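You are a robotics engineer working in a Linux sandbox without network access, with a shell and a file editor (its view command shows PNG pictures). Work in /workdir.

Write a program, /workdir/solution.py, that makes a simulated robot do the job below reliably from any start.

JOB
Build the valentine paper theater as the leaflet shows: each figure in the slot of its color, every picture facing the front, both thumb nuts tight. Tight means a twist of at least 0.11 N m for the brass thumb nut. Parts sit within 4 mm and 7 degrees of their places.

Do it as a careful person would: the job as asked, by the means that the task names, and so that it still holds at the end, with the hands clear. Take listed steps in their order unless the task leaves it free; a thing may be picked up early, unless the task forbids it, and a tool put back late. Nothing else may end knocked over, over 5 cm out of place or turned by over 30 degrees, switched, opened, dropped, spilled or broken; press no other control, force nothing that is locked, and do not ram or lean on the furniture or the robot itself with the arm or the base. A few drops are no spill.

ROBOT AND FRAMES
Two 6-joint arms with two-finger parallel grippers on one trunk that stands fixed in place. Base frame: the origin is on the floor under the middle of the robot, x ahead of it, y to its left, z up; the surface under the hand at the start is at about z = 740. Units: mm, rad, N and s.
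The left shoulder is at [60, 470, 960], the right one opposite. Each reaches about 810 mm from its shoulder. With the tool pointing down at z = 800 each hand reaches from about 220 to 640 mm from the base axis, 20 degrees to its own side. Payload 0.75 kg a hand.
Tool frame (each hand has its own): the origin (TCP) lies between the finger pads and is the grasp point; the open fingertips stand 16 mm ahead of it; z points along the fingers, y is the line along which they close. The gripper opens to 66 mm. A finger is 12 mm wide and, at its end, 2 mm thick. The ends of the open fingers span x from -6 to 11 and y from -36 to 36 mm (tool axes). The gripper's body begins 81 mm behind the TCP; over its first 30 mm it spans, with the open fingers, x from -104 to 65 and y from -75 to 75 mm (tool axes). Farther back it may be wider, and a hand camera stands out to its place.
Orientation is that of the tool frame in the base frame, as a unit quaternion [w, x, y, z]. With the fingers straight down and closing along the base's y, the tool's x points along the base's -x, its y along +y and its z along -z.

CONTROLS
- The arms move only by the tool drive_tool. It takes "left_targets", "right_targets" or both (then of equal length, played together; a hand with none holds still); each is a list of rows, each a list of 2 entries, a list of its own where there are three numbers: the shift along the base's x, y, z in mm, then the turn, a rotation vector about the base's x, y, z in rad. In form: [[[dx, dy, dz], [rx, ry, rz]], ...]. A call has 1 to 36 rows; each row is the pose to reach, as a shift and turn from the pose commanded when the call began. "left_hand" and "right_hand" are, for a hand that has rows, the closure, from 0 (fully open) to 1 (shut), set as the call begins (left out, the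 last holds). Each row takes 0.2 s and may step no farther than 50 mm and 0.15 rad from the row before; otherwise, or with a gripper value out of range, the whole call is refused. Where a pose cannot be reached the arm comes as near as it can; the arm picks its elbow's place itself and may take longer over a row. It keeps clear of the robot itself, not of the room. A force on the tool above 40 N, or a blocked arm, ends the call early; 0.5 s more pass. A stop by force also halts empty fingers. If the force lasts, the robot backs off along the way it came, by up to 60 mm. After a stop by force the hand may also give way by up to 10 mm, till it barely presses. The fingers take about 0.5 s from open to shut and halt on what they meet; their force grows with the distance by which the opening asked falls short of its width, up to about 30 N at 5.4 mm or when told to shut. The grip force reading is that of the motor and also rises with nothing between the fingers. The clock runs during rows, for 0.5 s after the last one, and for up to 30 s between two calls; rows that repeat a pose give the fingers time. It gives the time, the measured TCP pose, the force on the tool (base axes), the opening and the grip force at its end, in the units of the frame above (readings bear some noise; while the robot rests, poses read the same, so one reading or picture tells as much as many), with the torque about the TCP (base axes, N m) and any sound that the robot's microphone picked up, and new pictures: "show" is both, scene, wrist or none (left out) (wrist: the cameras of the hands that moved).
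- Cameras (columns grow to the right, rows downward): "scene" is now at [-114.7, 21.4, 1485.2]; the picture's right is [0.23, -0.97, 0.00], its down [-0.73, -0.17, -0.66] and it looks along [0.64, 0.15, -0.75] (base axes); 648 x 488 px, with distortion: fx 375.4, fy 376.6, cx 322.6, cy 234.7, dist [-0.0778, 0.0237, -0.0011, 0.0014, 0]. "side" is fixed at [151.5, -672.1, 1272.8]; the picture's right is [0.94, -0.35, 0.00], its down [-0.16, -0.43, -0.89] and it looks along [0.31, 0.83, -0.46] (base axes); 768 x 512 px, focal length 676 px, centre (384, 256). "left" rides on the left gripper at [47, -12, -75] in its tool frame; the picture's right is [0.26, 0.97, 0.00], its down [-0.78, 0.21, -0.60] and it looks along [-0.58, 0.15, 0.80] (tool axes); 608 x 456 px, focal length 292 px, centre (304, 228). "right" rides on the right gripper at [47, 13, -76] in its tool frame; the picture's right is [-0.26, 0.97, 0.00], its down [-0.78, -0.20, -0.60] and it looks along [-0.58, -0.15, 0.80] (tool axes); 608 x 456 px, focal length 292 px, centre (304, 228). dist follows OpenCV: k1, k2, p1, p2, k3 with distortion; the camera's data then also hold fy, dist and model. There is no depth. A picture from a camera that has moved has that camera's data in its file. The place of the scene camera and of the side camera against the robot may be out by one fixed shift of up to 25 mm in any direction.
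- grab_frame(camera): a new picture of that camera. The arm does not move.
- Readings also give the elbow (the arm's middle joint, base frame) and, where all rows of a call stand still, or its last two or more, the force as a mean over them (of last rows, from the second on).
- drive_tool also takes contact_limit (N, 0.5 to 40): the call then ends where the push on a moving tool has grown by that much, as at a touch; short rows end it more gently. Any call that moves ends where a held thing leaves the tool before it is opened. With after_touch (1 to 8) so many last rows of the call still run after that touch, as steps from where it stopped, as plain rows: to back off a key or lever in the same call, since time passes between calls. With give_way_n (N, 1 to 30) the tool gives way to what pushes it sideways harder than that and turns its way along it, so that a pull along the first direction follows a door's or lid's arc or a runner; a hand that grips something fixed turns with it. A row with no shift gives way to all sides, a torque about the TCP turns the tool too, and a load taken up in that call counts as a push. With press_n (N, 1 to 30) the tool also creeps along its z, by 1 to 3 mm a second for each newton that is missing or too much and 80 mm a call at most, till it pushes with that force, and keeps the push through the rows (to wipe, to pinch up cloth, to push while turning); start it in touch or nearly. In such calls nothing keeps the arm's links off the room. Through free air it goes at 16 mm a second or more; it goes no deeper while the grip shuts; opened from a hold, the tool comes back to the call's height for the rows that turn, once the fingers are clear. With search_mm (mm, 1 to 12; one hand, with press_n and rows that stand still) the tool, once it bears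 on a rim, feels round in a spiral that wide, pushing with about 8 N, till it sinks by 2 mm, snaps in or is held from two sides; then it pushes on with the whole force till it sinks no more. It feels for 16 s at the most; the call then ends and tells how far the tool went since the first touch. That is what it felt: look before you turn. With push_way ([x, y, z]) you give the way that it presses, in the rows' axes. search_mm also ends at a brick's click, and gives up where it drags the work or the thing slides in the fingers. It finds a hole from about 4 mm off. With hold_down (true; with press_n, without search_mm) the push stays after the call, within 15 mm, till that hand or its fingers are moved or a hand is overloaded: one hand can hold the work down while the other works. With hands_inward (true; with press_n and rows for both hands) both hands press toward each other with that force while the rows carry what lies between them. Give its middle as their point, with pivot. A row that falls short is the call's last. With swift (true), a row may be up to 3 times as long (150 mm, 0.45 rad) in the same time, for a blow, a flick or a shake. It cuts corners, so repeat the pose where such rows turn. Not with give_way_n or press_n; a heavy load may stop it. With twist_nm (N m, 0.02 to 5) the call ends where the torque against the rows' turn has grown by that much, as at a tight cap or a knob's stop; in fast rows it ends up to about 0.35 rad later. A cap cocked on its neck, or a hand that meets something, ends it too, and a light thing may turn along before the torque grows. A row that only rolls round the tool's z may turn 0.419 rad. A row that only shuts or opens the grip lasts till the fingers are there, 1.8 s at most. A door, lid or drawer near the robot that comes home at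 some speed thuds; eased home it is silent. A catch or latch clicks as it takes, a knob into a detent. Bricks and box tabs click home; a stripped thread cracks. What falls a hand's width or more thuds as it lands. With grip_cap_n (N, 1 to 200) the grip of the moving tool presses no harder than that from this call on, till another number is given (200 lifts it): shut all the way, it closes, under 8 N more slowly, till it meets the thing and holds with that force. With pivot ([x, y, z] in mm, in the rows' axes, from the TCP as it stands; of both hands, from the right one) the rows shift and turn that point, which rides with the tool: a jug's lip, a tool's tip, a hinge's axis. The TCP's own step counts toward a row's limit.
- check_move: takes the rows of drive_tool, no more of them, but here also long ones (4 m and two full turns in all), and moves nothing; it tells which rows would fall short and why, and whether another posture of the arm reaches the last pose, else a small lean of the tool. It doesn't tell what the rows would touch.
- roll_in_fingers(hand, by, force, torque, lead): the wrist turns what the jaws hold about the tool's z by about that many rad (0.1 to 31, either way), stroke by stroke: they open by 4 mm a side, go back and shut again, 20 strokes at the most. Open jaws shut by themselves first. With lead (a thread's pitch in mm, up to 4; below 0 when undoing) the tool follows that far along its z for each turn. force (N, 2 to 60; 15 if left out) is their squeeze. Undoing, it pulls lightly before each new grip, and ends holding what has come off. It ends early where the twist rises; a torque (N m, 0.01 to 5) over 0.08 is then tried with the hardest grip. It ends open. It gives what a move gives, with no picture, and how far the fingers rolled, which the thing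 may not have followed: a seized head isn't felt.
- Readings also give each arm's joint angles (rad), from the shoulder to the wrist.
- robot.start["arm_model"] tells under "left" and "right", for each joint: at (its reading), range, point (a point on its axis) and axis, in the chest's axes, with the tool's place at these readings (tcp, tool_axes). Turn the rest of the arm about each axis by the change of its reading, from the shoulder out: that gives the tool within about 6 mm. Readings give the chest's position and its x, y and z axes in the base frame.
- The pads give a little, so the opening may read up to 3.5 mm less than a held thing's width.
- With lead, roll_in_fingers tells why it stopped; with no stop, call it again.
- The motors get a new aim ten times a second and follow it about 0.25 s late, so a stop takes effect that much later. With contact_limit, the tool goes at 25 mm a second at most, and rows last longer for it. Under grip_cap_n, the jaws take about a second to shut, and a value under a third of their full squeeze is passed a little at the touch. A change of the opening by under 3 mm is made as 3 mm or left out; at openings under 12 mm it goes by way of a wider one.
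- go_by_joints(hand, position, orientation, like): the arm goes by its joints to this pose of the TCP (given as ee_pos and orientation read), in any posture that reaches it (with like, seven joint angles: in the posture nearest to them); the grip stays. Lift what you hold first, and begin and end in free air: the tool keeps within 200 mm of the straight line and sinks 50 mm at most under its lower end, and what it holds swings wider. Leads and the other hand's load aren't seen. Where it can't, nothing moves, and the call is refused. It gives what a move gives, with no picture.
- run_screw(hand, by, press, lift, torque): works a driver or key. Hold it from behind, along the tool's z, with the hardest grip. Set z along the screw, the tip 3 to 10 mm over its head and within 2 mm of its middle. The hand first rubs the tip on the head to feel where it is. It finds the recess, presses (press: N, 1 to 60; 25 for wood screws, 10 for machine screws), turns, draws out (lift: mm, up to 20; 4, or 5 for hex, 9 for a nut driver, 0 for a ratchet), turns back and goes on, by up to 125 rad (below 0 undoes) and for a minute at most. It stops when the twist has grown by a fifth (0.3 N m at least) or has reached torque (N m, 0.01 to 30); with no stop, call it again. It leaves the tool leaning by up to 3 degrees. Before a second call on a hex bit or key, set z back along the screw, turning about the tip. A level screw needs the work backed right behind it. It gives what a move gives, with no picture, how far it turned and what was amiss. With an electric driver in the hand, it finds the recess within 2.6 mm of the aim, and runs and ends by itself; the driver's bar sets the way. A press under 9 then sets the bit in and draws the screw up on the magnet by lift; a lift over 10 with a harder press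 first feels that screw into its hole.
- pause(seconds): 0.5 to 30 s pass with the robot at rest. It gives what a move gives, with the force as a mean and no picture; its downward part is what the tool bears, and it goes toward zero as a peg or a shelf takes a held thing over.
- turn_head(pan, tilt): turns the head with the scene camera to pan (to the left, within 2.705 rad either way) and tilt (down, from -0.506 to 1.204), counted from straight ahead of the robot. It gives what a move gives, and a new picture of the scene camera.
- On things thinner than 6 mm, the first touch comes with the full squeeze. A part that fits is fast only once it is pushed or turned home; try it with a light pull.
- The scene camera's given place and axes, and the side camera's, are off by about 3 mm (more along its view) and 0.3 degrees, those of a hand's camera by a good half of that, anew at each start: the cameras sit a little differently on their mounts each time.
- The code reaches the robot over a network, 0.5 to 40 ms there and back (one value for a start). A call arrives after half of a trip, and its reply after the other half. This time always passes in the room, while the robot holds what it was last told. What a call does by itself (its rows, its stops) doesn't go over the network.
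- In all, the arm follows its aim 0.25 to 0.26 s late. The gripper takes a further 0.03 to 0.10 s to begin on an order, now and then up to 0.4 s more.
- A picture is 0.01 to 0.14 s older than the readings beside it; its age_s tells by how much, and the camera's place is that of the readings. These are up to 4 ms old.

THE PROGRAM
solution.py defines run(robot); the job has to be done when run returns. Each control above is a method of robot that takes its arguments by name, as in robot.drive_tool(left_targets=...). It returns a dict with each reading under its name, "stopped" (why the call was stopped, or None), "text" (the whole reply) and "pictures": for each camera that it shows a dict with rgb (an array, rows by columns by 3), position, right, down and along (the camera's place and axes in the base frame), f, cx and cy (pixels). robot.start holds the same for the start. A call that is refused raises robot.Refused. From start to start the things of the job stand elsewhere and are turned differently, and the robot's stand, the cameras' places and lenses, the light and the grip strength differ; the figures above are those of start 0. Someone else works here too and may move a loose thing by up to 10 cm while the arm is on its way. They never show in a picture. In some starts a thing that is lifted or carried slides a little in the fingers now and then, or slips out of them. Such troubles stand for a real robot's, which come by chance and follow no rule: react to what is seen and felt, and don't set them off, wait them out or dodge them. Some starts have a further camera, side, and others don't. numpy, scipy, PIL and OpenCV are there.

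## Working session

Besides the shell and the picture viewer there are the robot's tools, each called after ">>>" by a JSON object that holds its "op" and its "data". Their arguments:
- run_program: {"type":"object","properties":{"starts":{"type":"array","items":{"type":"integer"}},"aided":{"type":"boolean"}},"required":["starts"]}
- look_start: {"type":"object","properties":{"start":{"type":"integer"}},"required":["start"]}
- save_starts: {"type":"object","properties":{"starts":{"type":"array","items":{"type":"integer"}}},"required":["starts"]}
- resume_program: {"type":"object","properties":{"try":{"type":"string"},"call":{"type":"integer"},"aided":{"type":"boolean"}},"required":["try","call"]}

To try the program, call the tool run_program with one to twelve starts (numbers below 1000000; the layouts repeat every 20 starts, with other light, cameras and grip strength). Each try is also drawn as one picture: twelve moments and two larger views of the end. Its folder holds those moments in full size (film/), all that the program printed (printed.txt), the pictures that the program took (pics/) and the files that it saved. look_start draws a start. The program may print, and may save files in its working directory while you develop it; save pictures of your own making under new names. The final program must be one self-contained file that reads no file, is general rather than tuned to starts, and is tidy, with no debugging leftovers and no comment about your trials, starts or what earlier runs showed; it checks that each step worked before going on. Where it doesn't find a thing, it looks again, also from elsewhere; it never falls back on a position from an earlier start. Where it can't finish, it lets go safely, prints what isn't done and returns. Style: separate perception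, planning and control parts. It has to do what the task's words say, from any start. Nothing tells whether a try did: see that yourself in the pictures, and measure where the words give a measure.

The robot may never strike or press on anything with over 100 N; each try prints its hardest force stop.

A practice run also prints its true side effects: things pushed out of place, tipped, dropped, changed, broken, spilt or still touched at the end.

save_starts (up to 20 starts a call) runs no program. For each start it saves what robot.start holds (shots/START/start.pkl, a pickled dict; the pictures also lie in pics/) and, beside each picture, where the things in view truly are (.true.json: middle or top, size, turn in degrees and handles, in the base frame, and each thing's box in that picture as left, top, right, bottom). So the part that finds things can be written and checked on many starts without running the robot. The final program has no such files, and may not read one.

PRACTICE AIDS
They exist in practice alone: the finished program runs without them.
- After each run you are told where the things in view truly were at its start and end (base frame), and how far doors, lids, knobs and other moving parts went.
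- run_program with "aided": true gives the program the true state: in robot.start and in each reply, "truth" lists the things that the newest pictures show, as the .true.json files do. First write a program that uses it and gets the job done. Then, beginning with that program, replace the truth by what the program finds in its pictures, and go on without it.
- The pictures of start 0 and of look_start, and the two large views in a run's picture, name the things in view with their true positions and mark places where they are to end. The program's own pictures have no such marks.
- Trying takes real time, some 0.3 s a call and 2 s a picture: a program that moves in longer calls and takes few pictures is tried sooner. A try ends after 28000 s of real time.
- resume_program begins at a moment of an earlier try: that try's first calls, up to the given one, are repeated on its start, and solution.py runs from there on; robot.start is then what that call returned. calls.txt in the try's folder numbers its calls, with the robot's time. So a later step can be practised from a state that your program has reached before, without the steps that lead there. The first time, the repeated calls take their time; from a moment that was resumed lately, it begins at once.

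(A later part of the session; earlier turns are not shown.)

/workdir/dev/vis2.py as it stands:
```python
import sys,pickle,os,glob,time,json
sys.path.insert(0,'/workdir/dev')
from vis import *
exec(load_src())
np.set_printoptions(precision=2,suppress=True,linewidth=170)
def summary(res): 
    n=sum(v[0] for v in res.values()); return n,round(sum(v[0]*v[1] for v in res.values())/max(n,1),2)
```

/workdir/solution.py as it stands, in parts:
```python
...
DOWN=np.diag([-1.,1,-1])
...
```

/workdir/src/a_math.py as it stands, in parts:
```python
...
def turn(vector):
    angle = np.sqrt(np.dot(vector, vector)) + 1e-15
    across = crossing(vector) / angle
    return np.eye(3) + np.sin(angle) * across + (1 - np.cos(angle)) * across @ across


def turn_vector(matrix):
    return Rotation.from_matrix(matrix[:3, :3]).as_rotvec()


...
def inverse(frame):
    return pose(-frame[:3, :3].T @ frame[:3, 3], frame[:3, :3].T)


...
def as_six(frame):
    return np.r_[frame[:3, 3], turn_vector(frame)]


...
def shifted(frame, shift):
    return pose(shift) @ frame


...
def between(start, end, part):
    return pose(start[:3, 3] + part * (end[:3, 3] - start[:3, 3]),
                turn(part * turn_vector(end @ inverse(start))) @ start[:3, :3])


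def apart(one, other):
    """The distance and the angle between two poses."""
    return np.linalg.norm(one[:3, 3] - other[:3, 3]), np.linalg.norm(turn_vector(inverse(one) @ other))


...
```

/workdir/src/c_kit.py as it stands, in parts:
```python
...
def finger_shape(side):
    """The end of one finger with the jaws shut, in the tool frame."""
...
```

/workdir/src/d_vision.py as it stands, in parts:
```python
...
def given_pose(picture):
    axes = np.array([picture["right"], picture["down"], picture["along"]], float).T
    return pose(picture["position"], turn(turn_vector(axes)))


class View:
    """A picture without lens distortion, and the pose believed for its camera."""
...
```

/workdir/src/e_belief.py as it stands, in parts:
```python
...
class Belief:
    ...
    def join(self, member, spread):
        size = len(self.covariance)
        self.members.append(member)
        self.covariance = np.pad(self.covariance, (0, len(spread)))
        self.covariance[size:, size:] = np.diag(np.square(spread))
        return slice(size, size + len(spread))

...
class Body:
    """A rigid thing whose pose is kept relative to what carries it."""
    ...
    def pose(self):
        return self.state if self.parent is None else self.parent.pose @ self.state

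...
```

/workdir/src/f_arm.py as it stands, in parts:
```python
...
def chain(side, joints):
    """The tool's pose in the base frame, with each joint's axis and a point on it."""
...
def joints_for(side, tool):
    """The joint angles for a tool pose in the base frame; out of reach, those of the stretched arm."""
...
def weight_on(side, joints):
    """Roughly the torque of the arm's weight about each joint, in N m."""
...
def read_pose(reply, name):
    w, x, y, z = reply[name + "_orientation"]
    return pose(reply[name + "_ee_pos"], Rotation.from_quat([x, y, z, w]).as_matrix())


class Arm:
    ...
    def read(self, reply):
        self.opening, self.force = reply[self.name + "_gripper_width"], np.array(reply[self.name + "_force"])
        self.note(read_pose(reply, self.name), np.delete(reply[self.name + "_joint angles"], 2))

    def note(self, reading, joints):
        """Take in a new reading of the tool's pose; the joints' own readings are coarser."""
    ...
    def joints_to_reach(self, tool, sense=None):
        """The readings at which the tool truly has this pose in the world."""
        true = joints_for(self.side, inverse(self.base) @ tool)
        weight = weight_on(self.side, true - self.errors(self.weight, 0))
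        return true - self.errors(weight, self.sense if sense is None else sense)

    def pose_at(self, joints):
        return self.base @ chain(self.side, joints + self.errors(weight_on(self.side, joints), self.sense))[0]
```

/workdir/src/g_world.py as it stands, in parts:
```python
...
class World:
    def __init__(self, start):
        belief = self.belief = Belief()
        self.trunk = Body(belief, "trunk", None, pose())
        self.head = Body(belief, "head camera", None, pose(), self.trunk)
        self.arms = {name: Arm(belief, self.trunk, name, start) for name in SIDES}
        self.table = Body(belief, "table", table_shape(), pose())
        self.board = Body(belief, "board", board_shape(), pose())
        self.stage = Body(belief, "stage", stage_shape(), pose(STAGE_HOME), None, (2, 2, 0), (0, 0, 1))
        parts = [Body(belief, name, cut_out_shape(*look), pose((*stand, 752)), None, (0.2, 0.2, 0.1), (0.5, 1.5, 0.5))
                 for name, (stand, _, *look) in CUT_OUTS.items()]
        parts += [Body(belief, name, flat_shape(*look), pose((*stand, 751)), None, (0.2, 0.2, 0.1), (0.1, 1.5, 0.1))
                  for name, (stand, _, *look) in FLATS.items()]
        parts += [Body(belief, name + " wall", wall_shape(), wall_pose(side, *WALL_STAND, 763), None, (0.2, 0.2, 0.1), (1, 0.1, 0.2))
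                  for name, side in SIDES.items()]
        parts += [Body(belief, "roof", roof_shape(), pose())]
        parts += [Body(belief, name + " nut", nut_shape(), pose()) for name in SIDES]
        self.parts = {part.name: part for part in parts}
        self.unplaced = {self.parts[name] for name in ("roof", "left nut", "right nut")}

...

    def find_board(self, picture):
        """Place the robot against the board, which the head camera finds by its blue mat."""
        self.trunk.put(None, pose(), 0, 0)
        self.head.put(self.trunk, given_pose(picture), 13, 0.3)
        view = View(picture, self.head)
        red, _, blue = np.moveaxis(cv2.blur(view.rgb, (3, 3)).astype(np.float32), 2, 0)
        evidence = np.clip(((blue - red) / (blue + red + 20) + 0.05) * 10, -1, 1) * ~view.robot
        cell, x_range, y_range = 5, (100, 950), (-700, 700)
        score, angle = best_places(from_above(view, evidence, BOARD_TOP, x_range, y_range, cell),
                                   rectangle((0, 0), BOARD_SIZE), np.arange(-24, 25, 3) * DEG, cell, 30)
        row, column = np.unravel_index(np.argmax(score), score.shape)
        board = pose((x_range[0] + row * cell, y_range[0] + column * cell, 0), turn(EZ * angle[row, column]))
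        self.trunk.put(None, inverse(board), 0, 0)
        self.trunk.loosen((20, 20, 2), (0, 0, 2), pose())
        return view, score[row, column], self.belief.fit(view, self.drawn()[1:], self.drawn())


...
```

View /workdir/tmp/a.png

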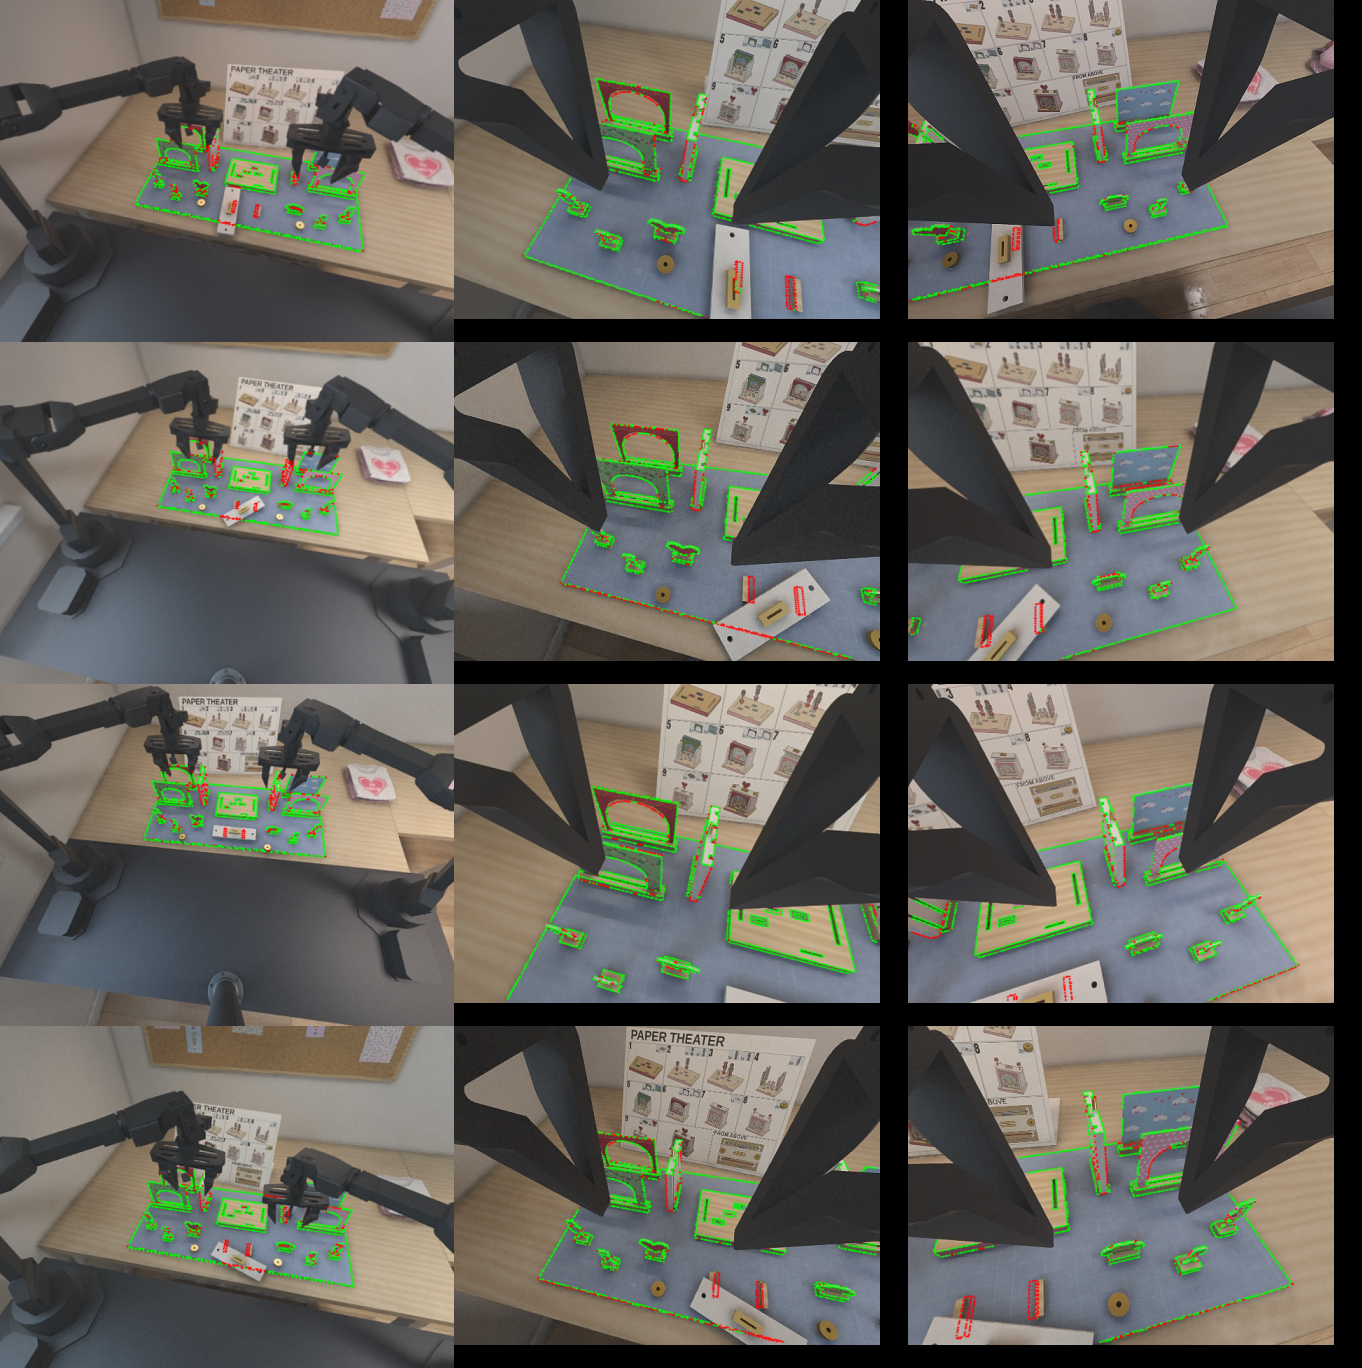

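```bash
cd /workdir; cat > src/i_hand.py <<'EOF'
# ============================================================================
# Control: moving one soft arm to true poses
# ============================================================================

class Lag:
    """How far each joint rests from its command: a bias, a sag under weight, and friction against its last way."""

    def __init__(self):
        self.terms = np.array([[0, 0, 0, 0, 0, 0], [0, 2.5, 3, 5, 5, 0], [4.5, 12, 8.5, 3, 2.5, 5]]).T * 1e-3
        spread = np.array([[1, 2, 2, 1, 1, 1], [0, 0.7, 1, 8, 8, 0], [2, 4, 3, 2, 2, 2]]).T * 1e-3
        self.covariance = spread[:, :, None] ** 2 * np.eye(3)

    @staticmethod
    def factors(weight, way):
        return np.c_[np.ones(6), weight, -way]

    def of(self, weight, way):
        return (self.terms * self.factors(weight, way)).sum(1)

    def learn(self, weight, way, seen, moved):
        factors = self.factors(weight, way)
        self.covariance[:, 0, 0] += 0.0005 ** 2
        along = np.einsum("jab,jb->ja", self.covariance, factors)
        gain = along / ((along * factors).sum(1) + 0.002 ** 2)[:, None] * moved[:, None]
        self.terms += gain * np.clip(seen - self.of(weight, way), -0.01, 0.01)[:, None]
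        self.covariance -= gain[:, :, None] * along[:, None, :]


class Hand:
    ROW_SHIFT, ROW_TURN, ROWS = 48.0, 0.145, 36

    def __init__(self, robot, world, name):
        self.robot, self.world, self.name, self.arm = robot, world, name, world.arms[name]
        self.side = self.arm.side
        self.lag, self.way = Lag(), np.zeros(6)
        self.aimed = self.arm.joints.copy()
        self.command = self.command_for(self.aimed, self.way)

    def command_for(self, joints, way):
        return chain(self.side, joints - self.lag.of(weight_on(self.side, joints), way))[0]

    def take_in(self, reply):
        for arm in self.world.arms.values():
            arm.read(reply)
        return reply

    def synchronise(self):
        """Go to the present place by an absolute command, so that the robot's command is known exactly."""
        self.aimed, self.way = self.arm.joints.copy(), np.zeros(6)
        self.command = self.command_for(self.aimed, self.way)
        x, y, z, w = Rotation.from_matrix(self.command[:3, :3]).as_quat()
        self.take_in(self.robot.go_by_joints(hand=self.name, position=self.command[:3, 3].tolist(), orientation=[w, x, y, z]))

    def send(self, commands, closure=None, **options):
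        """Play commanded poses as rows, in as many calls as they need."""
        rows, last = [], self.command
        for command in commands:
            shift, angle = apart(last, command)
            count = int(max(shift / self.ROW_SHIFT, angle / self.ROW_TURN)) + 1
            rows += [between(last, command, (k + 1) / count) for k in range(count)]
            last = command
        if closure is not None:
            options[self.name + "_hand"] = float(closure)
        for first in range(0, len(rows), self.ROWS):
            part = rows[first:first + self.ROWS]
            options[self.name + "_targets"] = [[(row[:3, 3] - self.command[:3, 3]).tolist(),
                                                turn_vector(row @ inverse(self.command)).tolist()] for row in part]
            reply = self.take_in(self.robot.drive_tool(**options))
            self.command = part[-1]
            if reply["stopped"] or "out of reach" in reply["text"]:
                self.aimed = self.arm.joints.copy()
                self.command = self.command_for(self.aimed, self.way)
                break
        return reply

    def follow(self, path, free=True, hold=1, **options):
        """Drive through joint angles, given as they should read."""
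        commands, before = [], self.arm.joints
        for joints in path:
            self.way = np.where(np.abs(joints - self.aimed) > 2e-4, np.sign(joints - self.aimed), self.way)
            self.aimed = joints
            commands.append(self.command_for(joints, self.way))
        reply = self.send(commands + commands[-1:] * hold, **options)
        if free and not reply["stopped"]:
            self.lag.learn(self.arm.weight, self.way, self.arm.joints - joints_for(self.side, self.command),
                           (self.arm.joints - before) * self.way > 0.001)
        return reply

    def swing(self, tool, pace=40.0, **options):
        """Go to a pose with all joints turning evenly."""
        start, end = self.aimed, self.arm.joints_to_reach(tool)
        count = int(max(np.abs(end - start) * (600, 600, 450, 300, 300, 300)) / pace) + 1
        return self.follow([start + (end - start) * (k + 1) / count for k in range(count)], **options)

    def glide(self, tool, pace=20.0, **options):
        """Go to a pose along a straight line."""
        start = self.arm.pose_at(self.aimed)
        shift, angle = apart(start, tool)
        count = int(max(shift, angle * 300) / pace) + 1
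        return self.follow([self.arm.joints_to_reach(between(start, tool, (k + 1) / count)) for k in range(count)], **options)

    def settle(self, tool, tolerance=0.5, tries=4):
        """Correct small errors joint by joint, leaving alone the joints that are near enough."""
        for _ in range(tries):
            if apart(self.arm.pose, tool)[0] < tolerance:
                break
            before = self.arm.joints
            error = self.arm.joints_to_reach(tool) - before
            way = np.where(np.abs(error) * (500, 500, 350, 150, 200, 100) > tolerance / 2.5, np.sign(error), 0)
            change = np.abs(way) * (error + (way - self.way) * self.lag.terms[:, 2])
            self.way = np.where(way == 0, self.way, way)
            self.aimed = before + error
            self.send([chain(self.side, joints_for(self.side, self.command) + change)[0]] * 2)
        return apart(self.arm.pose, tool)[0]

    def open_to(self, width, **options):
        return self.send([self.command] * 2, closure=np.clip(1 - width / 66, 0, 1), **options)

    def picture(self):
        picture = self.robot.grab_frame(camera=self.name)["pictures"][self.name]
        self.arm.note(given_pose(picture) @ inverse(self.arm.given_mount), self.arm.joints)
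        return View(picture, self.arm.camera)

    def look(self):
        view, drawn = self.picture(), self.world.drawn()
        return self.world.belief.fit(view, drawn[1:], drawn)


def leaning(bearing, tilt, roll):
    """Fingers down, rolled about the vertical, then tilted so that they point toward this bearing."""
    return turn(tilt * np.array([np.sin(bearing), -np.cos(bearing), 0])) @ turn(EZ * roll) @ DOWN


EOF
cat >> src/g_world.py <<'EOF'
EOF
python3 - <<'EOF'
s=open('/workdir/src/g_world.py').read()
s=s.replace('''    def find_board(self, picture):''','''    def calibrate_camera(self, arm, view):
        """Fit a hand camera's mount to the outlines of its fingers."""
        for finger, side in zip(self.fingers, (1, -1)):
            finger.put(arm, pose((0, side * arm.opening / 2, 0)), 0, 0)
        view.robot = np.zeros_like(view.robot)
        return self.belief.fit(view, self.fingers, self.fingers)

    def find_board(self, picture):''')
s=s.replace('''        self.parts = {part''','''        self.fingers = [Body(belief, "finger", finger_shape(side), pose()) for side in (1, -1)]
        self.parts = {part''')
open('/workdir/src/g_world.py','w').write(s)
EOF
cat > dev/rec.py <<'EOF'


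import pickle, time, sys
np.set_printoptions(precision=2, suppress=True, linewidth=170)
class Rec:
    def __init__(s, robot):
        s.robot = robot; s.start = robot.start; s.Refused = robot.Refused; s.log = [('start', {}, robot.start)]
    def __getattr__(s, name):
        f = getattr(s.robot, name)
        def call(**kw):
            r = f(**kw); s.log.append((name, kw, r)); return r
        return call
    def save(s):
        out = []
        for name, kw, r in s.log:
            r = dict(r)
            if r.get('pictures'):
                r['pictures'] = {k: {**p, 'rgb': cv2.imencode('.png', np.ascontiguousarray(p['rgb']))[1]} for k, p in r['pictures'].items()}
            out.append((name, kw, r))
        pickle.dump(out, open('log.pkl', 'wb'))
OUT = open('out.txt', 'w')
def say(*a):
    print(len(REC.log) - 1, *[round(float(x), 2) if isinstance(x, (float, np.floating)) else x for x in a], file=OUT, flush=True)
def total(res):
    n = sum(v[0] for v in res.values()); return n, round(sum(v[0] * v[1] for v in res.values()) / max(n, 1), 2)
def truth(name):
    for _, _, r in REC.log[::-1]:
        t = [t for t in r.get('truth', []) if name in t['name']]
        if t: return t
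def run(robot):
    global REC
    REC = Rec(robot)
    try: experiment(REC)
    except Exception:
        import traceback; traceback.print_exc(); traceback.print_exc(file=OUT); OUT.flush()
    finally: REC.save()
EOF
cat > dev/build.sh <<'EOF'
#!/bin/bash
cd /workdir; cat src/*.py "$@" dev/rec.py > solution.py; python3 -m py_compile solution.py && echo built
EOF
chmod +x dev/build.sh
cat >> dev/vis2.py <<'EOF'
def load_log(run):
    L=pickle.load(open(glob.glob(f'/workdir/runs/{run}*')[0]+'/log.pkl','rb'))
    for n,kw,r in L:
        for p in (r.get('pictures') or {}).values(): p['rgb']=cv2.imdecode(p['rgb'],cv2.IMREAD_UNCHANGED)
    return L
EOF
cat > dev/e5.py <<'EOF'
def experiment(robot):
    w=World(robot.start); w.find_board(robot.start['pictures']['scene'])
    H={n:Hand(robot,w,n) for n in SIDES}
    for n,h in H.items():
        say(n,total(w.calibrate_camera(h.arm,View(robot.start['pictures'][n],h.arm.camera))),h.arm.camera.state[:3,3])
        say(total(w.belief.fit(View(robot.start['pictures'][n],h.arm.camera),w.drawn()[1:],w.drawn())))
    park=lambda h: w.trunk.pose@pose((300,h.side*380,1050),DOWN)
    for h in H.values(): h.synchronise(); h.swing(park(h))
    rng=np.random.default_rng(1)
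    for n,h in H.items():
        s=h.side; a=h.arm
        for o in(20,40): h.open_to(o); h.send([h.command]*2); say(o,total(w.calibrate_camera(a,h.picture())),a.camera.state[:3,3])
        h.open_to(66); k=0
        while k<22:
            if k%2==0: R=leaning(-s*np.pi/2,rng.uniform(20,55)*DEG,-s*np.pi/2) 
            else: R=leaning(rng.uniform(-.3,.3),rng.uniform(0,40)*DEG,rng.uniform(-.3,.3))
            if k>=12 and k%4==1: R=leaning(-s*0.7,0.3,rng.uniform(-1.5,1.5))
            T=pose((rng.uniform(-130,60),s*rng.uniform(-40,270),rng.uniform(960,1000)),R)
            q=a.joints_to_reach(T)
            if q[2]<0.5 or abs(q[4])<0.3: continue
            k+=1
            h.swing(T); e0=apart(a.pose,T)[0]; p0=a.pose; r=h.look(); d=as_six(inverse(p0)@a.pose)
            say(n,total(r),'arrive',e0,'pred',d[:3],d[3:]/DEG,'aim',(a.joints-h.aimed)*1e3)
            if k%4==0:
                for j in range(4):
                    T2=shifted(T,rng.normal(size=3)*2); h.glide(T2); es=[apart(a.pose,T2)[0]]
                    for i in range(4): es.append(h.settle(T2,0.3,1))
                    say('  settle',np.array(es))
        say(a.state[:3],a.state[3:].reshape(-1,6)*1e3,h.lag.terms.T*1e3)
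        h.swing(park(h))
EOF
dev/build.sh dev/e5.py
```

```text
built
```

>>> {"op": "run_program", "data": {"starts": [0,6,2,10], "aided": true}}

```text
start 0: the program ran to its end; ended at 402 s after 305 calls; force stops 0; side effects: none; picture: runs/007_start0/film.png
truly, at the start (base frame, mm): grooved side wall middle [535.0, 221.0, 826.0], turned -90.0 degrees; grooved side wall middle [535.0, -75.0, 826.0], turned 90.0 degrees; blue sky flat middle [590.0, -199.0, 810.0], turned -90.0 degrees; green garden flat middle [492.0, 345.0, 810.0], turned -90.0 degrees; pink hearts flat middle [490.0, -199.0, 810.0], turned -90.0 degrees; red curtain flat middle [590.0, 345.0, 810.0], turned -90.0 degrees; bear figure middle [390.0, -237.0, 790.0], turned -90.0 degrees; puppy figure middle [390.0, 382.0, 792.0], turned -90.0 degrees; lamb figure middle [355.0, 308.0, 786.0], turned -90.0 degrees; mail box figure middle [355.0, -162.0, 781.0], turned -90.0 degrees; yellow flower bush middle [390.0, -82.0, 768.0], turned -90.0 degrees; theater roof middle [341.0, 121.0, 766.0], turned 4.0 degrees; heart crest middle [390.0, 228.0, 783.0], turned -90.0 degrees; brass thumb nut middle [347.0, 217.0, 754.0], turned -45.0 degrees; brass thumb nut middle [336.0, -102.0, 754.0], turned 165.0 degrees; blue project board middle [460.0, 73.0, 752.0], turned -90.0 degrees
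truly, at the end (base frame, mm): grooved side wall middle [535.0, 221.0, 826.0], turned -90.0 degrees; grooved side wall middle [535.0, -75.0, 826.0], turned 90.0 degrees; blue sky flat middle [590.0, -199.0, 810.0], turned -90.0 degrees; green garden flat middle [492.0, 345.0, 810.0], turned -90.0 degrees; pink hearts flat middle [490.0, -199.0, 810.0], turned -90.0 degrees; red curtain flat middle [590.0, 345.0, 810.0], turned -90.0 degrees; bear figure middle [390.0, -237.0, 790.0], turned -90.0 degrees; puppy figure middle [390.0, 382.0, 792.0], turned -90.0 degrees; lamb figure middle [355.0, 308.0, 786.0], turned -90.0 degrees; mail box figure middle [355.0, -162.0, 781.0], turned -90.0 degrees; yellow flower bush middle [390.0, -82.0, 768.0], turned -90.0 degrees; theater roof middle [341.0, 121.0, 766.0], turned 4.0 degrees; heart crest middle [390.0, 228.0, 783.0], turned -90.0 degrees; brass thumb nut middle [347.0, 217.0, 754.0], turned -45.0 degrees; brass thumb nut middle [336.0, -102.0, 754.0], turned 165.0 degrees

start 6: the program ran to its end; ended at 399 s after 308 calls; force stops 0; side effects: none; picture: runs/007_start6/film.png
truly, at the start (base frame, mm): grooved side wall middle [635.0, 121.0, 826.0], turned -90.0 degrees; grooved side wall middle [635.0, -175.0, 826.0], turned 90.0 degrees; blue sky flat middle [690.0, -299.0, 810.0], turned -90.0 degrees; green garden flat middle [592.0, 245.0, 810.0], turned -90.0 degrees; pink hearts flat middle [590.0, -299.0, 810.0], turned -90.0 degrees; red curtain flat middle [690.0, 245.0, 810.0], turned -90.0 degrees; bear figure middle [490.0, -337.0, 790.0], turned -90.0 degrees; puppy figure middle [490.0, 282.0, 792.0], turned -90.0 degrees; lamb figure middle [455.0, 208.0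, 786.0], turned -90.0 degrees; mail box figure middle [455.0, -262.0, 781.0], turned -90.0 degrees; yellow flower bush middle [490.0, -182.0, 768.0], turned -90.0 degrees; theater roof middle [469.0, -28.0, 766.0], turned -105.0 degrees; heart crest middle [490.0, 128.0, 783.0], turned -90.0 degrees; brass thumb nut middle [430.0, 108.0, 754.0], turned -90.0 degrees; brass thumb nut middle [415.0, -206.0, 754.0], turned -153.0 degrees; blue project board middle [560.0, -27.0, 752.0], turned -90.0 degrees
truly, at the end (base frame, mm): grooved side wall middle [635.0, 121.0, 826.0], turned -90.0 degrees; grooved side wall middle [635.0, -175.0, 826.0], turned 90.0 degrees; blue sky flat middle [690.0, -299.0, 810.0], turned -90.0 degrees; green garden flat middle [592.0, 245.0, 810.0], turned -90.0 degrees; pink hearts flat middle [590.0, -299.0, 810.0], turned -90.0 degrees; red curtain flat middle [690.0, 245.0, 810.0], turned -90.0 degrees; bear figure middle [490.0, -337.0, 790.0], turned -90.0 degrees; puppy figure middle [490.0, 282.0, 792.0], turned -90.0 degrees; lamb figure middle [455.0, 208.0, 786.0], turned -90.0 degrees; mail box figure middle [455.0, -262.0, 781.0], turned -90.0 degrees; yellow flower bush middle [490.0, -182.0, 768.0], turned -90.0 degrees; theater roof middle [469.0, -28.0, 766.0], turned -105.0 degrees; heart crest middle [490.0, 128.0, 783.0], turned -90.0 degrees; brass thumb nut middle [430.0, 108.0, 754.0], turned -90.0 degrees; brass thumb nut middle [415.0, -206.0, 754.0], turned -153.0 degrees

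start 2: the program ran to its end; ended at 416 s after 305 calls; force stops 0; side effects: none; picture: runs/007_start2/film.png
truly, at the start (base frame, mm): grooved side wall middle [485.0, 171.0, 826.0], turned -90.0 degrees; grooved side wall middle [485.0, -125.0, 826.0], turned 90.0 degrees; blue sky flat middle [540.0, -249.0, 810.0], turned -90.0 degrees; green garden flat middle [442.0, 295.0, 810.0], turned -90.0 degrees; pink hearts flat middle [440.0, -249.0, 810.0], turned -90.0 degrees; red curtain flat middle [540.0, 295.0, 810.0], turned -90.0 degrees; bear figure middle [340.0, -287.0, 790.0], turned -90.0 degrees; puppy figure middle [340.0, 332.0, 792.0], turned -90.0 degrees; lamb figure middle [305.0, 258.0, 786.0], turned -90.0 degrees; mail box figure middle [305.0, -212.0, 781.0], turned -90.0 degrees; yellow flower bush middle [340.0, -132.0, 768.0], turned -90.0 degrees; theater roof middle [310.0, 23.0, 766.0], turned -90.0 degrees; heart crest middle [340.0, 178.0, 783.0], turned -90.0 degrees; brass thumb nut middle [270.0, 228.0, 754.0], turned -153.0 degrees; brass thumb nut middle [260.0, -111.0, 754.0], turned 157.0 degrees; blue project board middle [410.0, 23.0, 752.0], turned -90.0 degrees
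truly, at the end (base frame, mm): grooved side wall middle [485.0, 171.0, 826.0], turned -90.0 degrees; grooved side wall middle [485.0, -125.0, 826.0], turned 90.0 degrees; blue sky flat middle [540.0, -249.0, 810.0], turned -90.0 degrees; green garden flat middle [442.0, 295.0, 810.0], turned -90.0 degrees; pink hearts flat middle [440.0, -249.0, 810.0], turned -90.0 degrees; red curtain flat middle [540.0, 295.0, 810.0], turned -90.0 degrees; bear figure middle [340.0, -287.0, 790.0], turned -90.0 degrees; puppy figure middle [340.0, 332.0, 792.0], turned -90.0 degrees; lamb figure middle [305.0, 258.0, 786.0], turned -90.0 degrees; mail box figure middle [305.0, -212.0, 781.0], turned -90.0 degrees; yellow flower bush middle [340.0, -132.0, 768.0], turned -90.0 degrees; theater roof middle [310.0, 23.0, 766.0], turned -90.0 degrees; heart crest middle [340.0, 178.0, 783.0], turned -90.0 degrees; brass thumb nut middle [270.0, 228.0, 754.0], turned -153.0 degrees; brass thumb nut middle [260.0, -111.0, 754.0], turned 157.0 degrees

start 10: the program ran to its end; ended at 405 s after 305 calls; force stops 0; side effects: none; picture: runs/007_start10/film.png
truly, at the start (base frame, mm): grooved side wall middle [585.0, 171.0, 826.0], turned -90.0 degrees; grooved side wall middle [585.0, -125.0, 826.0], turned 90.0 degrees; blue sky flat middle [640.0, -249.0, 810.0], turned -90.0 degrees; green garden flat middle [542.0, 295.0, 810.0], turned -90.0 degrees; pink hearts flat middle [540.0, -249.0, 810.0], turned -90.0 degrees; red curtain flat middle [640.0, 295.0, 810.0], turned -90.0 degrees; bear figure middle [440.0, -287.0, 790.0], turned -90.0 degrees; puppy figure middle [440.0, 332.0, 792.0], turned -90.0 degrees; lamb figure middle [405.0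, 258.0, 786.0], turned -90.0 degrees; mail box figure middle [405.0, -212.0, 781.0], turned -90.0 degrees; yellow flower bush middle [440.0, -132.0, 768.0], turned -90.0 degrees; theater roof middle [410.0, 23.0, 766.0], turned -90.0 degrees; heart crest middle [440.0, 178.0, 783.0], turned -90.0 degrees; brass thumb nut middle [391.0, 146.0, 754.0], turned 144.0 degrees; brass thumb nut middle [377.0, -159.0, 754.0], turned 98.0 degrees; blue project board middle [510.0, 23.0, 752.0], turned -90.0 degrees
truly, at the end (base frame, mm): grooved side wall middle [585.0, 171.0, 826.0], turned -90.0 degrees; grooved side wall middle [585.0, -125.0, 826.0], turned 90.0 degrees; blue sky flat middle [640.0, -249.0, 810.0], turned -90.0 degrees; green garden flat middle [542.0, 295.0, 810.0], turned -90.0 degrees; pink hearts flat middle [540.0, -249.0, 810.0], turned -90.0 degrees; red curtain flat middle [640.0, 295.0, 810.0], turned -90.0 degrees; bear figure middle [440.0, -287.0, 790.0], turned -90.0 degrees; puppy figure middle [440.0, 332.0, 792.0], turned -90.0 degrees; lamb figure middle [405.0, 258.0, 786.0], turned -90.0 degrees; mail box figure middle [405.0, -212.0, 781.0], turned -90.0 degrees; yellow flower bush middle [440.0, -132.0, 768.0], turned -90.0 degrees; theater roof middle [410.0, 23.0, 766.0], turned -90.0 degrees; heart crest middle [440.0, 178.0, 783.0], turned -90.0 degrees; brass thumb nut middle [391.0, 146.0, 754.0], turned 144.0 degrees; brass thumb nut middle [377.0, -159.0, 754.0], turned 98.0 degrees
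```

```bash
cd /workdir; head -60 runs/007_start0/out.txt | cut -c1-150
```

```text
0 left (123, 0.9) [ 47.74 -12.31 -76.59]
0 (1524, 0.71)
0 right (123, 0.92) [ 45.99  12.56 -74.22]
0 (1362, 0.74)
7 20 (118, 0.91) [ 47.72 -12.31 -76.61]
10 40 (122, 0.92) [ 47.71 -12.32 -76.61]
13 left (1016, 0.81) arrive 1.3 pred [1.45 0.04 0.49] [-0.1  -0.   -0.26] aim [-1.13  0.1  -1.42 -3.62  2.88 -0.96]
15 left (1689, 0.78) arrive 2.04 pred [0.7  0.35 0.12] [ 0.06 -0.   -0.03] aim [-1.56  4.24  0.43  3.81 -7.16 -2.06]
17 left (1151, 0.81) arrive 1.91 pred [ 0.53 -0.34 -0.48] [ 0.23  0.05 -0.  ] aim [-3.23 -1.71  5.29 -1.39  0.57 -6.39]
19 left (1732, 0.78) arrive 1.02 pred [ 0.69 -0.29  0.31] [ 0.04 -0.01  0.04] aim [-0.1   0.95 -4.74  0.26  4.51  2.55]
24   settle [1.57 1.11 1.04 2.41 1.09]
29   settle [1.42 1.87 0.79 3.75 1.92]
34   settle [2.53 0.95 1.44 1.2  0.61]
39   settle [1.33 0.96 2.23 2.39 0.82]
41 left (1360, 0.7) arrive 1.98 pred [-0.57  0.39 -0.26] [ 0.15 -0.1  -0.07] aim [ 0.77 -2.09  2.47 -8.74 -1.9   5.58]
43 left (1622, 0.77) arrive 0.88 pred [ 0.49 -0.59  0.36] [0.11 0.22 0.03] aim [-1.34 -2.04  2.74  2.52 -5.08 -6.67]
45 left (1195, 0.79) arrive 1.76 pred [-0.22 -0.01 -0.14] [-0.    0.09  0.01] aim [ 0.41 -0.14  0.07 -3.8   3.33  2.5 ]
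47 left (1580, 0.77) arrive 1.04 pred [-0.36 -0.1  -0.4 ] [0.09 0.07 0.03] aim [-1.16  4.02 -3.81  1.62 -0.34 -5.83]
52   settle [1.03 0.48 0.97 1.22 0.9 ]
57   settle [0.8  1.37 1.36 3.36 1.19]
62   settle [1.93 0.7  0.9  1.39 1.01]
67   settle [1.25 1.63 1.55 1.37 1.37]
69 left (1404, 0.75) arrive 1.56 pred [-0.19 -0.03 -0.43] [0.11 0.01 0.  ] aim [ 0.59 -0.24  0.33 -2.16  6.96  3.94]
71 left (1865, 0.8) arrive 2.68 pred [-0.33 -0.31  0.17] [-0.04  0.11 -0.02] aim [ 0.07 -5.52  2.48  6.65 -2.65  0.67]
73 left (1782, 0.75) arrive 0.35 pred [-0.   -0.11 -0.11] [ 0.07 -0.07 -0.08] aim [ 1.02  4.24 -4.3  -1.56  7.19  6.61]
75 left (1489, 0.8) arrive 2.8 pred [ 0.28  0.15 -0.1 ] [0.01 0.03 0.14] aim [ 4.79 -4.14  7.79 -0.11 -5.89  8.38]
80   settle [2.84 3.05 0.63 2.65 1.43]
85   settle [2.69 1.91 1.09 2.33 2.75]
90   settle [1.59 1.49 1.11 1.56 6.38]
95   settle [2.22 2.95 1.71 3.23 3.15]
97 left (1311, 0.77) arrive 0.23 pred [ 0.08 -0.63  0.32] [0.32 0.08 0.13] aim [ 1.35  0.81 -0.76 -3.43  3.1   2.03]
99 left (1633, 0.76) arrive 2.57 pred [-0.07  0.06 -0.54] [-0.02  0.07 -0.08] aim [-1.41  7.76 -2.86 -2.06 -2.61 -2.85]
101 left (1234, 0.8) arrive 2.19 pred [ 0.44 -0.33 -0.16] [0.1  0.22 0.08] aim [-4.49  4.18 -4.09 -4.78 11.    3.78]
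103 left (2214, 0.8) arrive 1.62 pred [0.19 0.81 0.1 ] [0.03 0.06 0.15] aim [-1.67 -3.52  0.62 -1.75 -5.21  2.69]
108   settle [0.55 0.52 0.55 1.66 2.04]
113   settle [2.01 0.39 1.5  0.88 0.98]
118   settle [0.93 1.23 0.71 1.1  1.51]
122   settle [1.79 1.48 0.94 0.24 0.24]
124 left (1656, 0.73) arrive 2.2 pred [ 0.23 -0.47 -0.06] [ 0.16 -0.13 -0.19] aim [-1.7   2.27 -2.74 -1.99 -0.72 -1.77]
126 left (1694, 0.76) arrive 0.96 pred [-0.19 -0.27 -0.19] [ 0.01 -0.1   0.03] aim [ -4.57   3.38  -4.97  10.36   2.79 -15.97]
128 left (1274, 0.8) arrive 0.51 pred [ 0.93  0.8  -0.4 ] [-0.04  0.2  -0.03] aim [-0.01 -1.5   1.68 -1.44  4.67  1.02]
130 left (2107, 0.82) arrive 1.66 pred [-0.06  0.05 -0.28] [ 0.01 -0.02 -0.  ] aim [-1.4  -7.89  8.19  1.81 -5.4  -3.9 ]
135   settle [1.59 1.07 3.25 0.94 0.43]
140   settle [3.95 4.8  3.39 2.65 1.14]
145   settle [0.92 1.86 2.1  1.57 0.47]
150   settle [3.49 3.5  2.23 2.94 3.78]
152 left (1713, 0.73) arrive 2.75 pred [ 0.16 -0.27  0.11] [ 0.13  0.16 -0.16] aim [ 1.26 -3.05 -4.89 -3.3   5.45  0.4 ]
154 left (2000, 0.8) arrive 1.71 pred [-0.24  0.1  -0.3 ] [-0.03 -0.03  0.19] aim [ 0.03  0.28 -2.36  3.06  6.11 -1.67]
154 [-0.63  2.15  1.36] [[-16.07  -2.88   6.51  54.98  -0.97 -12.96]
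 [ -0.     0.06  -0.03  -6.57  -0.66   0.  ]
 [  0.66  -0.28  -0.49   0.21  -0.61   0.76]
 [ -0.39  -0.13  -0.06  -0.27   2.18  -2.4 ]] [[-1.57  3.24 -0.04  1.52 -0.15 -1.44]
 [ 0.    2.32  3.43 17.02  9.05  0.  ]
 [ 5.48 11.38  8.1   0.94 -0.03  5.14]]
158 20 (119, 0.92) [ 45.93  12.58 -74.22]
161 40 (123, 0.92) [ 45.9   12.6  -74.16]
164 right (1777, 0.74) arrive 2.59 pred [ 1.41  1.16 -0.02] [ 0.1   0.13 -0.18] aim [-1.16 -3.31  9.43 -1.69 -8.84 -4.02]
166 right (1534, 0.78) arrive 2.66 pred [0.46 0.34 0.71] [ 0.01 -0.13 -0.16] aim [ 2.07 -0.3  -5.04 -2.77 -0.68 -1.5 ]
168 right (1284, 0.78) arrive 1.88 pred [-0.04  1.   -0.09] [ 0.1  -0.06  0.03] aim [  3.32 -14.39  25.99   0.88 -14.17   0.87]
170 right (1347, 0.78) arrive 3.99 pred [ 0.41  0.3  -0.1 ] [ 0.13 -0.06 -0.03] aim [-3.55  6.32  1.98  2.44 -2.09 -1.57]
```

```bash
cd /workdir; cat > tmp/t7.py <<'EOF'
exec(open('dev/vis2.py').read())
def trace(run,name):
    L=load_log(run); side=SIDES[name]; cmd=None; out=[]
    for i,(n,kw,r) in enumerate(L):
        rows=None
        if n=='go_by_joints' and kw['hand']==name:
            w,x,y,z=kw['orientation']; cmd=pose(kw['position'],Rotation.from_quat([x,y,z,w]).as_matrix()); rows=[cmd]
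        if n=='drive_tool' and name+'_targets' in kw:
            rows=[pose(cmd[:3,3]+t[0],turn(t[1])@cmd[:3,:3]) for t in kw[name+'_targets']]; cmd=rows[-1]
        if rows: out.append((i,np.array([joints_for(side,c) for c in rows]),joints_for(side,read_pose(r,name)),r))
        if n=='grab_frame' and kw['camera']==name:
            gm=inverse(read_pose(L[0][2],name))@given_pose(L[0][2]['pictures'][name])
            out.append((i,out[-1][1][-1:],joints_for(side,given_pose(r['pictures'][name])@inverse(gm)),None))
    return out
if __name__=='__main__':
  T=trace('007_start0','left'); np.set_printoptions(precision=1)
  f=lambda v:' '.join('%6.1f'%x for x in v*1e3)
  for a,b in zip(T,T[1:]):
    if 73<=b[0]<=96 or 128<=b[0]<=150: print(b[0],'dcmd',f(b[1][-1]-a[1][-1]),'| dq',f(b[2]-a[2]),'| lag',f(b[2]-b[1][-1]))
EOF
python3 tmp/t7.py
```

```text
73 dcmd    0.0    0.0    0.0    0.0    0.0    0.0 | dq   -0.7   -0.0    0.4   -1.2    2.6    0.7 | lag    6.3   30.1   -0.5   -6.4    4.1    8.3
74 dcmd  681.8  412.4 -607.1 -802.3   53.9 2245.3 | dq  674.5  388.3 -579.0 -791.6   45.9 2240.0 | lag   -1.1    6.0   27.6    4.2   -4.0    3.0
75 dcmd    0.0    0.0    0.0    0.0    0.0    0.0 | dq   -0.4   -1.2    2.1    1.2   -2.2   -2.0 | lag   -1.5    4.8   29.7    5.4   -6.1    1.0
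76 dcmd  -18.8    0.8   21.8    5.5   -7.4  -16.0 | dq  -10.7    2.6    7.0   -1.6  -10.8   -3.4 | lag    6.5    6.6   14.9   -1.6   -9.5   13.6
77 dcmd   12.9    1.5  -29.7    5.5    8.2   -7.9 | dq    0.4    3.2  -23.9    9.9   15.9  -13.6 | lag   -5.9    8.4   20.8    2.8   -1.8    7.8
78 dcmd    0.8  -26.6   31.6   -6.2   -6.9   16.7 | dq    0.4   -0.3    9.0   -0.5   -2.2    3.1 | lag   -6.3   34.7   -1.8    8.5    2.9   -5.8
79 dcmd    0.3   -1.5    3.5   -4.4   -5.1    2.6 | dq    0.6   -0.6    9.7   -5.4   -5.7    6.9 | lag   -6.0   35.6    4.4    7.4    2.4   -1.5
80 dcmd  -11.9   -0.9  -24.6    2.6    0.3  -15.7 | dq    0.3   -4.4   -2.7   -1.1   -5.1   -8.4 | lag    6.1   32.2   26.4    3.8   -3.0    5.8
81 dcmd   13.6   -0.4   -3.1    2.3   11.3   14.7 | dq    4.1    1.3  -13.7   -1.6   19.4    6.9 | lag   -3.4   33.8   15.8   -0.1    5.1   -2.0
82 dcmd  -13.5   -1.3   27.5    4.0   -6.8  -12.9 | dq   -4.5   -2.6   13.8    6.8   -8.2   -6.7 | lag    5.6   32.6    2.0    2.8    3.7    4.2
83 dcmd   14.5   26.2  -22.4   -4.5   -0.0   15.9 | dq    3.2    3.0   -6.3   -0.9   -0.6    4.7 | lag   -5.7    9.4   18.0    6.4    3.1   -7.0
84 dcmd  -12.0  -26.7   19.9   -2.3   -0.2    0.0 | dq    0.6   -5.3   15.6   -6.0   -6.9    7.5 | lag    6.9   30.8   13.7    2.7   -3.6    0.4
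85 dcmd   -1.3   28.6  -31.6    5.3    7.9  -18.5 | dq   -2.1   -0.3  -13.6    2.7    4.5   -6.9 | lag    6.1    1.9   31.6    0.1   -7.0   12.1
86 dcmd   -1.8    4.6    2.1   -2.1   -3.0    2.3 | dq   -3.9   10.9   -9.5    3.3    3.5   -6.8 | lag    4.0    8.2   20.0    5.4   -0.5    3.1
87 dcmd   14.6  -25.8   20.2   -2.8    0.0   14.7 | dq    4.4    1.5    3.3   -6.0    2.9    9.6 | lag   -6.1   35.5    3.1    2.1    2.4   -2.0
88 dcmd  -12.9   -2.4  -18.4    5.5   -2.0  -16.5 | dq   -0.9   -6.0    3.5    4.7   -9.8   -7.9 | lag    6.0   31.8   25.0    1.3   -5.4    6.6
89 dcmd   -0.7   28.9   -4.7    0.0    5.6   13.0 | dq   -2.1    1.7   -5.3    1.8    5.5    3.9 | lag    4.6    4.6   24.4    3.1   -5.5   -2.6
90 dcmd   12.9    2.2   18.6   -3.3    1.2  -11.7 | dq    0.4    6.4    9.0   -1.9    8.3    0.4 | lag   -7.9    8.8   14.8    4.5    1.6    9.5
91 dcmd   -0.3  -39.3   35.0   -3.8  -23.4   21.7 | dq   -0.4  -17.8   32.2   -1.7  -28.8    8.1 | lag   -8.0   30.3   12.0    6.6   -3.8   -4.1
92 dcmd    3.0   27.3  -24.3   -1.0    0.8    0.0 | dq    2.4    3.1  -16.0   -0.9    5.5    4.2 | lag   -8.7    6.2   20.3    6.6    0.8    0.0
93 dcmd    0.3  -25.1   26.1    0.0   -2.0  -14.4 | dq    0.4    0.2   11.8   -0.5   -2.4   -4.1 | lag   -8.6   31.5    6.0    6.1    0.4   10.3
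94 dcmd   -0.0   -0.8  -20.1    0.0   -0.9    0.0 | dq    0.5   -0.3  -12.3   -0.5    3.2   -9.6 | lag   -8.1   31.9   13.8    5.6    4.5    0.7
95 dcmd  -11.9   -0.5   26.7    2.1   -4.1   21.0 | dq    0.4   -0.0   18.8   -3.4   -8.7   11.7 | lag    4.2   32.4    6.0    0.1   -0.1   -8.5
96 dcmd -645.1 -501.2  875.3 1247.5 -207.5 -2508.3 | dq -642.0 -510.2  875.0 1239.6 -212.7 -2492.6 | lag    7.3   23.4    5.6   -7.9   -5.4    7.2
128 dcmd    0.0    0.0    0.0    0.0    0.0    0.0 | dq   -0.6   -0.2   -0.8   -1.8    4.1    1.6 | lag   -7.9   28.8    5.1   -6.3    2.8    5.5
129 dcmd  152.9  365.8 -756.7 -808.8  657.1 2214.7 | dq  151.8  342.1 -734.0 -796.4  648.2 2199.0 | lag   -9.0    5.1   27.8    6.1   -6.0  -10.3
130 dcmd    0.0    0.0    0.0    0.0    0.0    0.0 | dq   -0.2   -1.3    0.9    0.5   -0.9   -0.0 | lag   -9.1    3.8   28.7    6.7   -6.9  -10.3
131 dcmd  -12.9   11.0  -11.0   -0.4   -0.2  -12.9 | dq   -0.6   11.8  -12.7    0.7    0.4   -0.8 | lag    3.2    4.6   27.0    7.7   -6.3    1.9
132 dcmd   -0.0    5.6   -4.9   -2.6    2.6   12.8 | dq   -0.2   11.1  -15.3   -6.6   10.4    6.2 | lag    3.0   10.1   16.6    3.7    1.5   -4.7
133 dcmd   -0.0  -28.3   27.2    6.0   -6.6  -15.4 | dq    0.3   -0.3   12.6    3.2   -6.4   -7.6 | lag    3.4   38.1    2.0    0.9    1.7    3.1
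134 dcmd   -0.4   -5.2  -18.0    0.0   -1.5   16.2 | dq   -0.5   -3.5   -2.1    1.5    0.0    4.9 | lag    3.3   39.9   18.0    2.4    3.2   -8.2
135 dcmd   -0.0   -1.9   17.5   -3.1   -1.5    0.0 | dq    0.7   -8.5   11.3   -3.6  -12.0    2.6 | lag    4.0   33.3   11.8    1.9   -7.3   -5.6
136 dcmd   16.0   -2.6   -4.3   -0.9   16.3    0.2 | dq    6.2   -4.5    3.3   -1.0   14.5    6.2 | lag   -5.9   31.4   19.4    1.8   -9.2    0.4
137 dcmd  -13.1   -0.0  -29.2    5.3    7.5  -18.4 | dq    0.1    2.1  -32.3    1.7   19.4  -15.8 | lag    7.3   33.5   16.2   -1.8    2.7    3.0
138 dcmd   -2.3   -2.0   34.6    1.5  -11.6   21.0 | dq   -7.4   -1.5   25.7    7.0  -16.2   13.5 | lag    2.2   34.1    7.3    3.8   -1.9   -4.5
139 dcmd   17.3   -0.6  -22.5   -8.0    3.1  -16.1 | dq   11.2   -0.8  -10.6  -10.4    5.4   -5.1 | lag   -4.0   33.9   19.2    1.4    0.4    6.6
140 dcmd  -16.9   -0.0   19.5    6.8   -1.1    0.0 | dq   -7.0    0.8    5.9    7.2   -3.5   -3.6 | lag    5.9   34.7    5.6    1.9   -2.0    3.0
141 dcmd   15.0   -5.2   33.5   -5.6  -26.1   18.7 | dq    0.3   -3.1   29.1   -0.5  -24.5   12.2 | lag   -8.8   36.8    1.1    6.9   -0.4   -3.6
142 dcmd    1.3   -5.5    8.2   -2.7   -4.5  -14.6 | dq    5.6   -6.5   12.0   -7.2   -5.7   -7.1 | lag   -4.6   35.8    4.9    2.4   -1.6    3.9
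143 dcmd  -16.1   24.2  -20.4    7.1    1.2   15.7 | dq   -8.1   -0.6   -3.4    5.5   -0.8   -0.4 | lag    3.5   10.9   21.9    0.8   -3.7  -12.3
144 dcmd   14.9    1.7   -0.8   -2.6    2.1    5.7 | dq    4.7    0.3   -2.8   -0.1    3.3   16.2 | lag   -6.7    9.5   19.9    3.2   -2.5   -1.8
145 dcmd  -12.3    1.4   18.2   -0.0   -0.7  -23.2 | dq   -0.0    2.2    2.4   -3.4    0.1  -17.7 | lag    5.7   10.3    4.1   -0.2   -1.7    3.7
146 dcmd   -4.6    2.6  -37.1    1.1   14.3   -2.5 | dq   -4.6    8.1  -37.0    4.9   21.4   -2.4 | lag    5.6   15.9    4.3    3.5    5.4    3.8
147 dcmd   -1.4  -28.8   35.1   -3.3   -7.9   12.4 | dq    0.9   -3.9   26.6   -8.6   -6.2    2.3 | lag    8.0   40.8   -4.2   -1.7    7.0   -6.3
148 dcmd   -2.5   -2.3  -22.8    9.3   -2.8    0.0 | dq   -5.5   -3.3  -13.3   12.6   -2.2    0.9 | lag    5.0   39.7    5.3    1.6    7.6   -5.3
149 dcmd   14.2   23.7   21.8   -7.5   -0.8  -12.7 | dq    3.5   -2.8   21.1   -4.2   -8.4    0.5 | lag   -5.7   13.2    4.7    4.9   -0.1    7.9
150 dcmd  -11.9    3.6  -30.6   -1.2    7.2   -2.9 | dq    0.4    1.9  -23.5   -5.0   10.5   -3.2 | lag    6.7   11.5   11.8    1.2    3.2    7.6
```

```bash
cd /workdir; cat > dev/e6.py <<'EOF'
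def experiment(robot):
    w=World(robot.start); w.find_board(robot.start['pictures']['scene'])
    H={n:Hand(robot,w,n) for n in SIDES}
    park=lambda h: w.trunk.pose@pose((300,h.side*380,1050),DOWN)
    for h in H.values(): h.synchronise(); h.swing(park(h))
    h=H['right']; a=h.arm
    T=pose((-20,-20,960),leaning(np.pi/2,40*DEG,np.pi/2)); h.swing(T); h.synchronise()
    f=lambda v:' '.join('%6.1f'%x for x in v*1e3)
    q0=joints_for(h.side,h.command); say(q0)
    def show(tag): 
        qc=joints_for(h.side,h.command); say(tag,'cmd',f(qc-q0),'| q',f(a.joints-q0),'| lag',f(a.joints-qc),'| ',a.reading[:3,3]-h.command[:3,3])
    def byj(q):
        h.command=chain(h.side,q)[0]; x,y,z,ww=Rotation.from_matrix(h.command[:3,:3]).as_quat()
        h.take_in(robot.go_by_joints(hand=h.name,position=h.command[:3,3].tolist(),orientation=[ww,x,y,z]))
    d=np.array([1,1,-1,1,1,1])*1e-3
    for k in [30,30,30,30]+list(range(31,52)): h.send([chain(h.side,q0+d*k)[0]]*2); show('D')
    for k in range(1,12): h.send([chain(h.side,q0+d*(51+k*7))[0]]*2); show('D7')
    for k in [0,30,30,30]+list(range(31,45)): byj(q0+d*k); show('J')
    for k in range(1,10): byj(q0+d*(44+k*7)); show('J7')
EOF
dev/build.sh dev/e6.py
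```

```text
built
```

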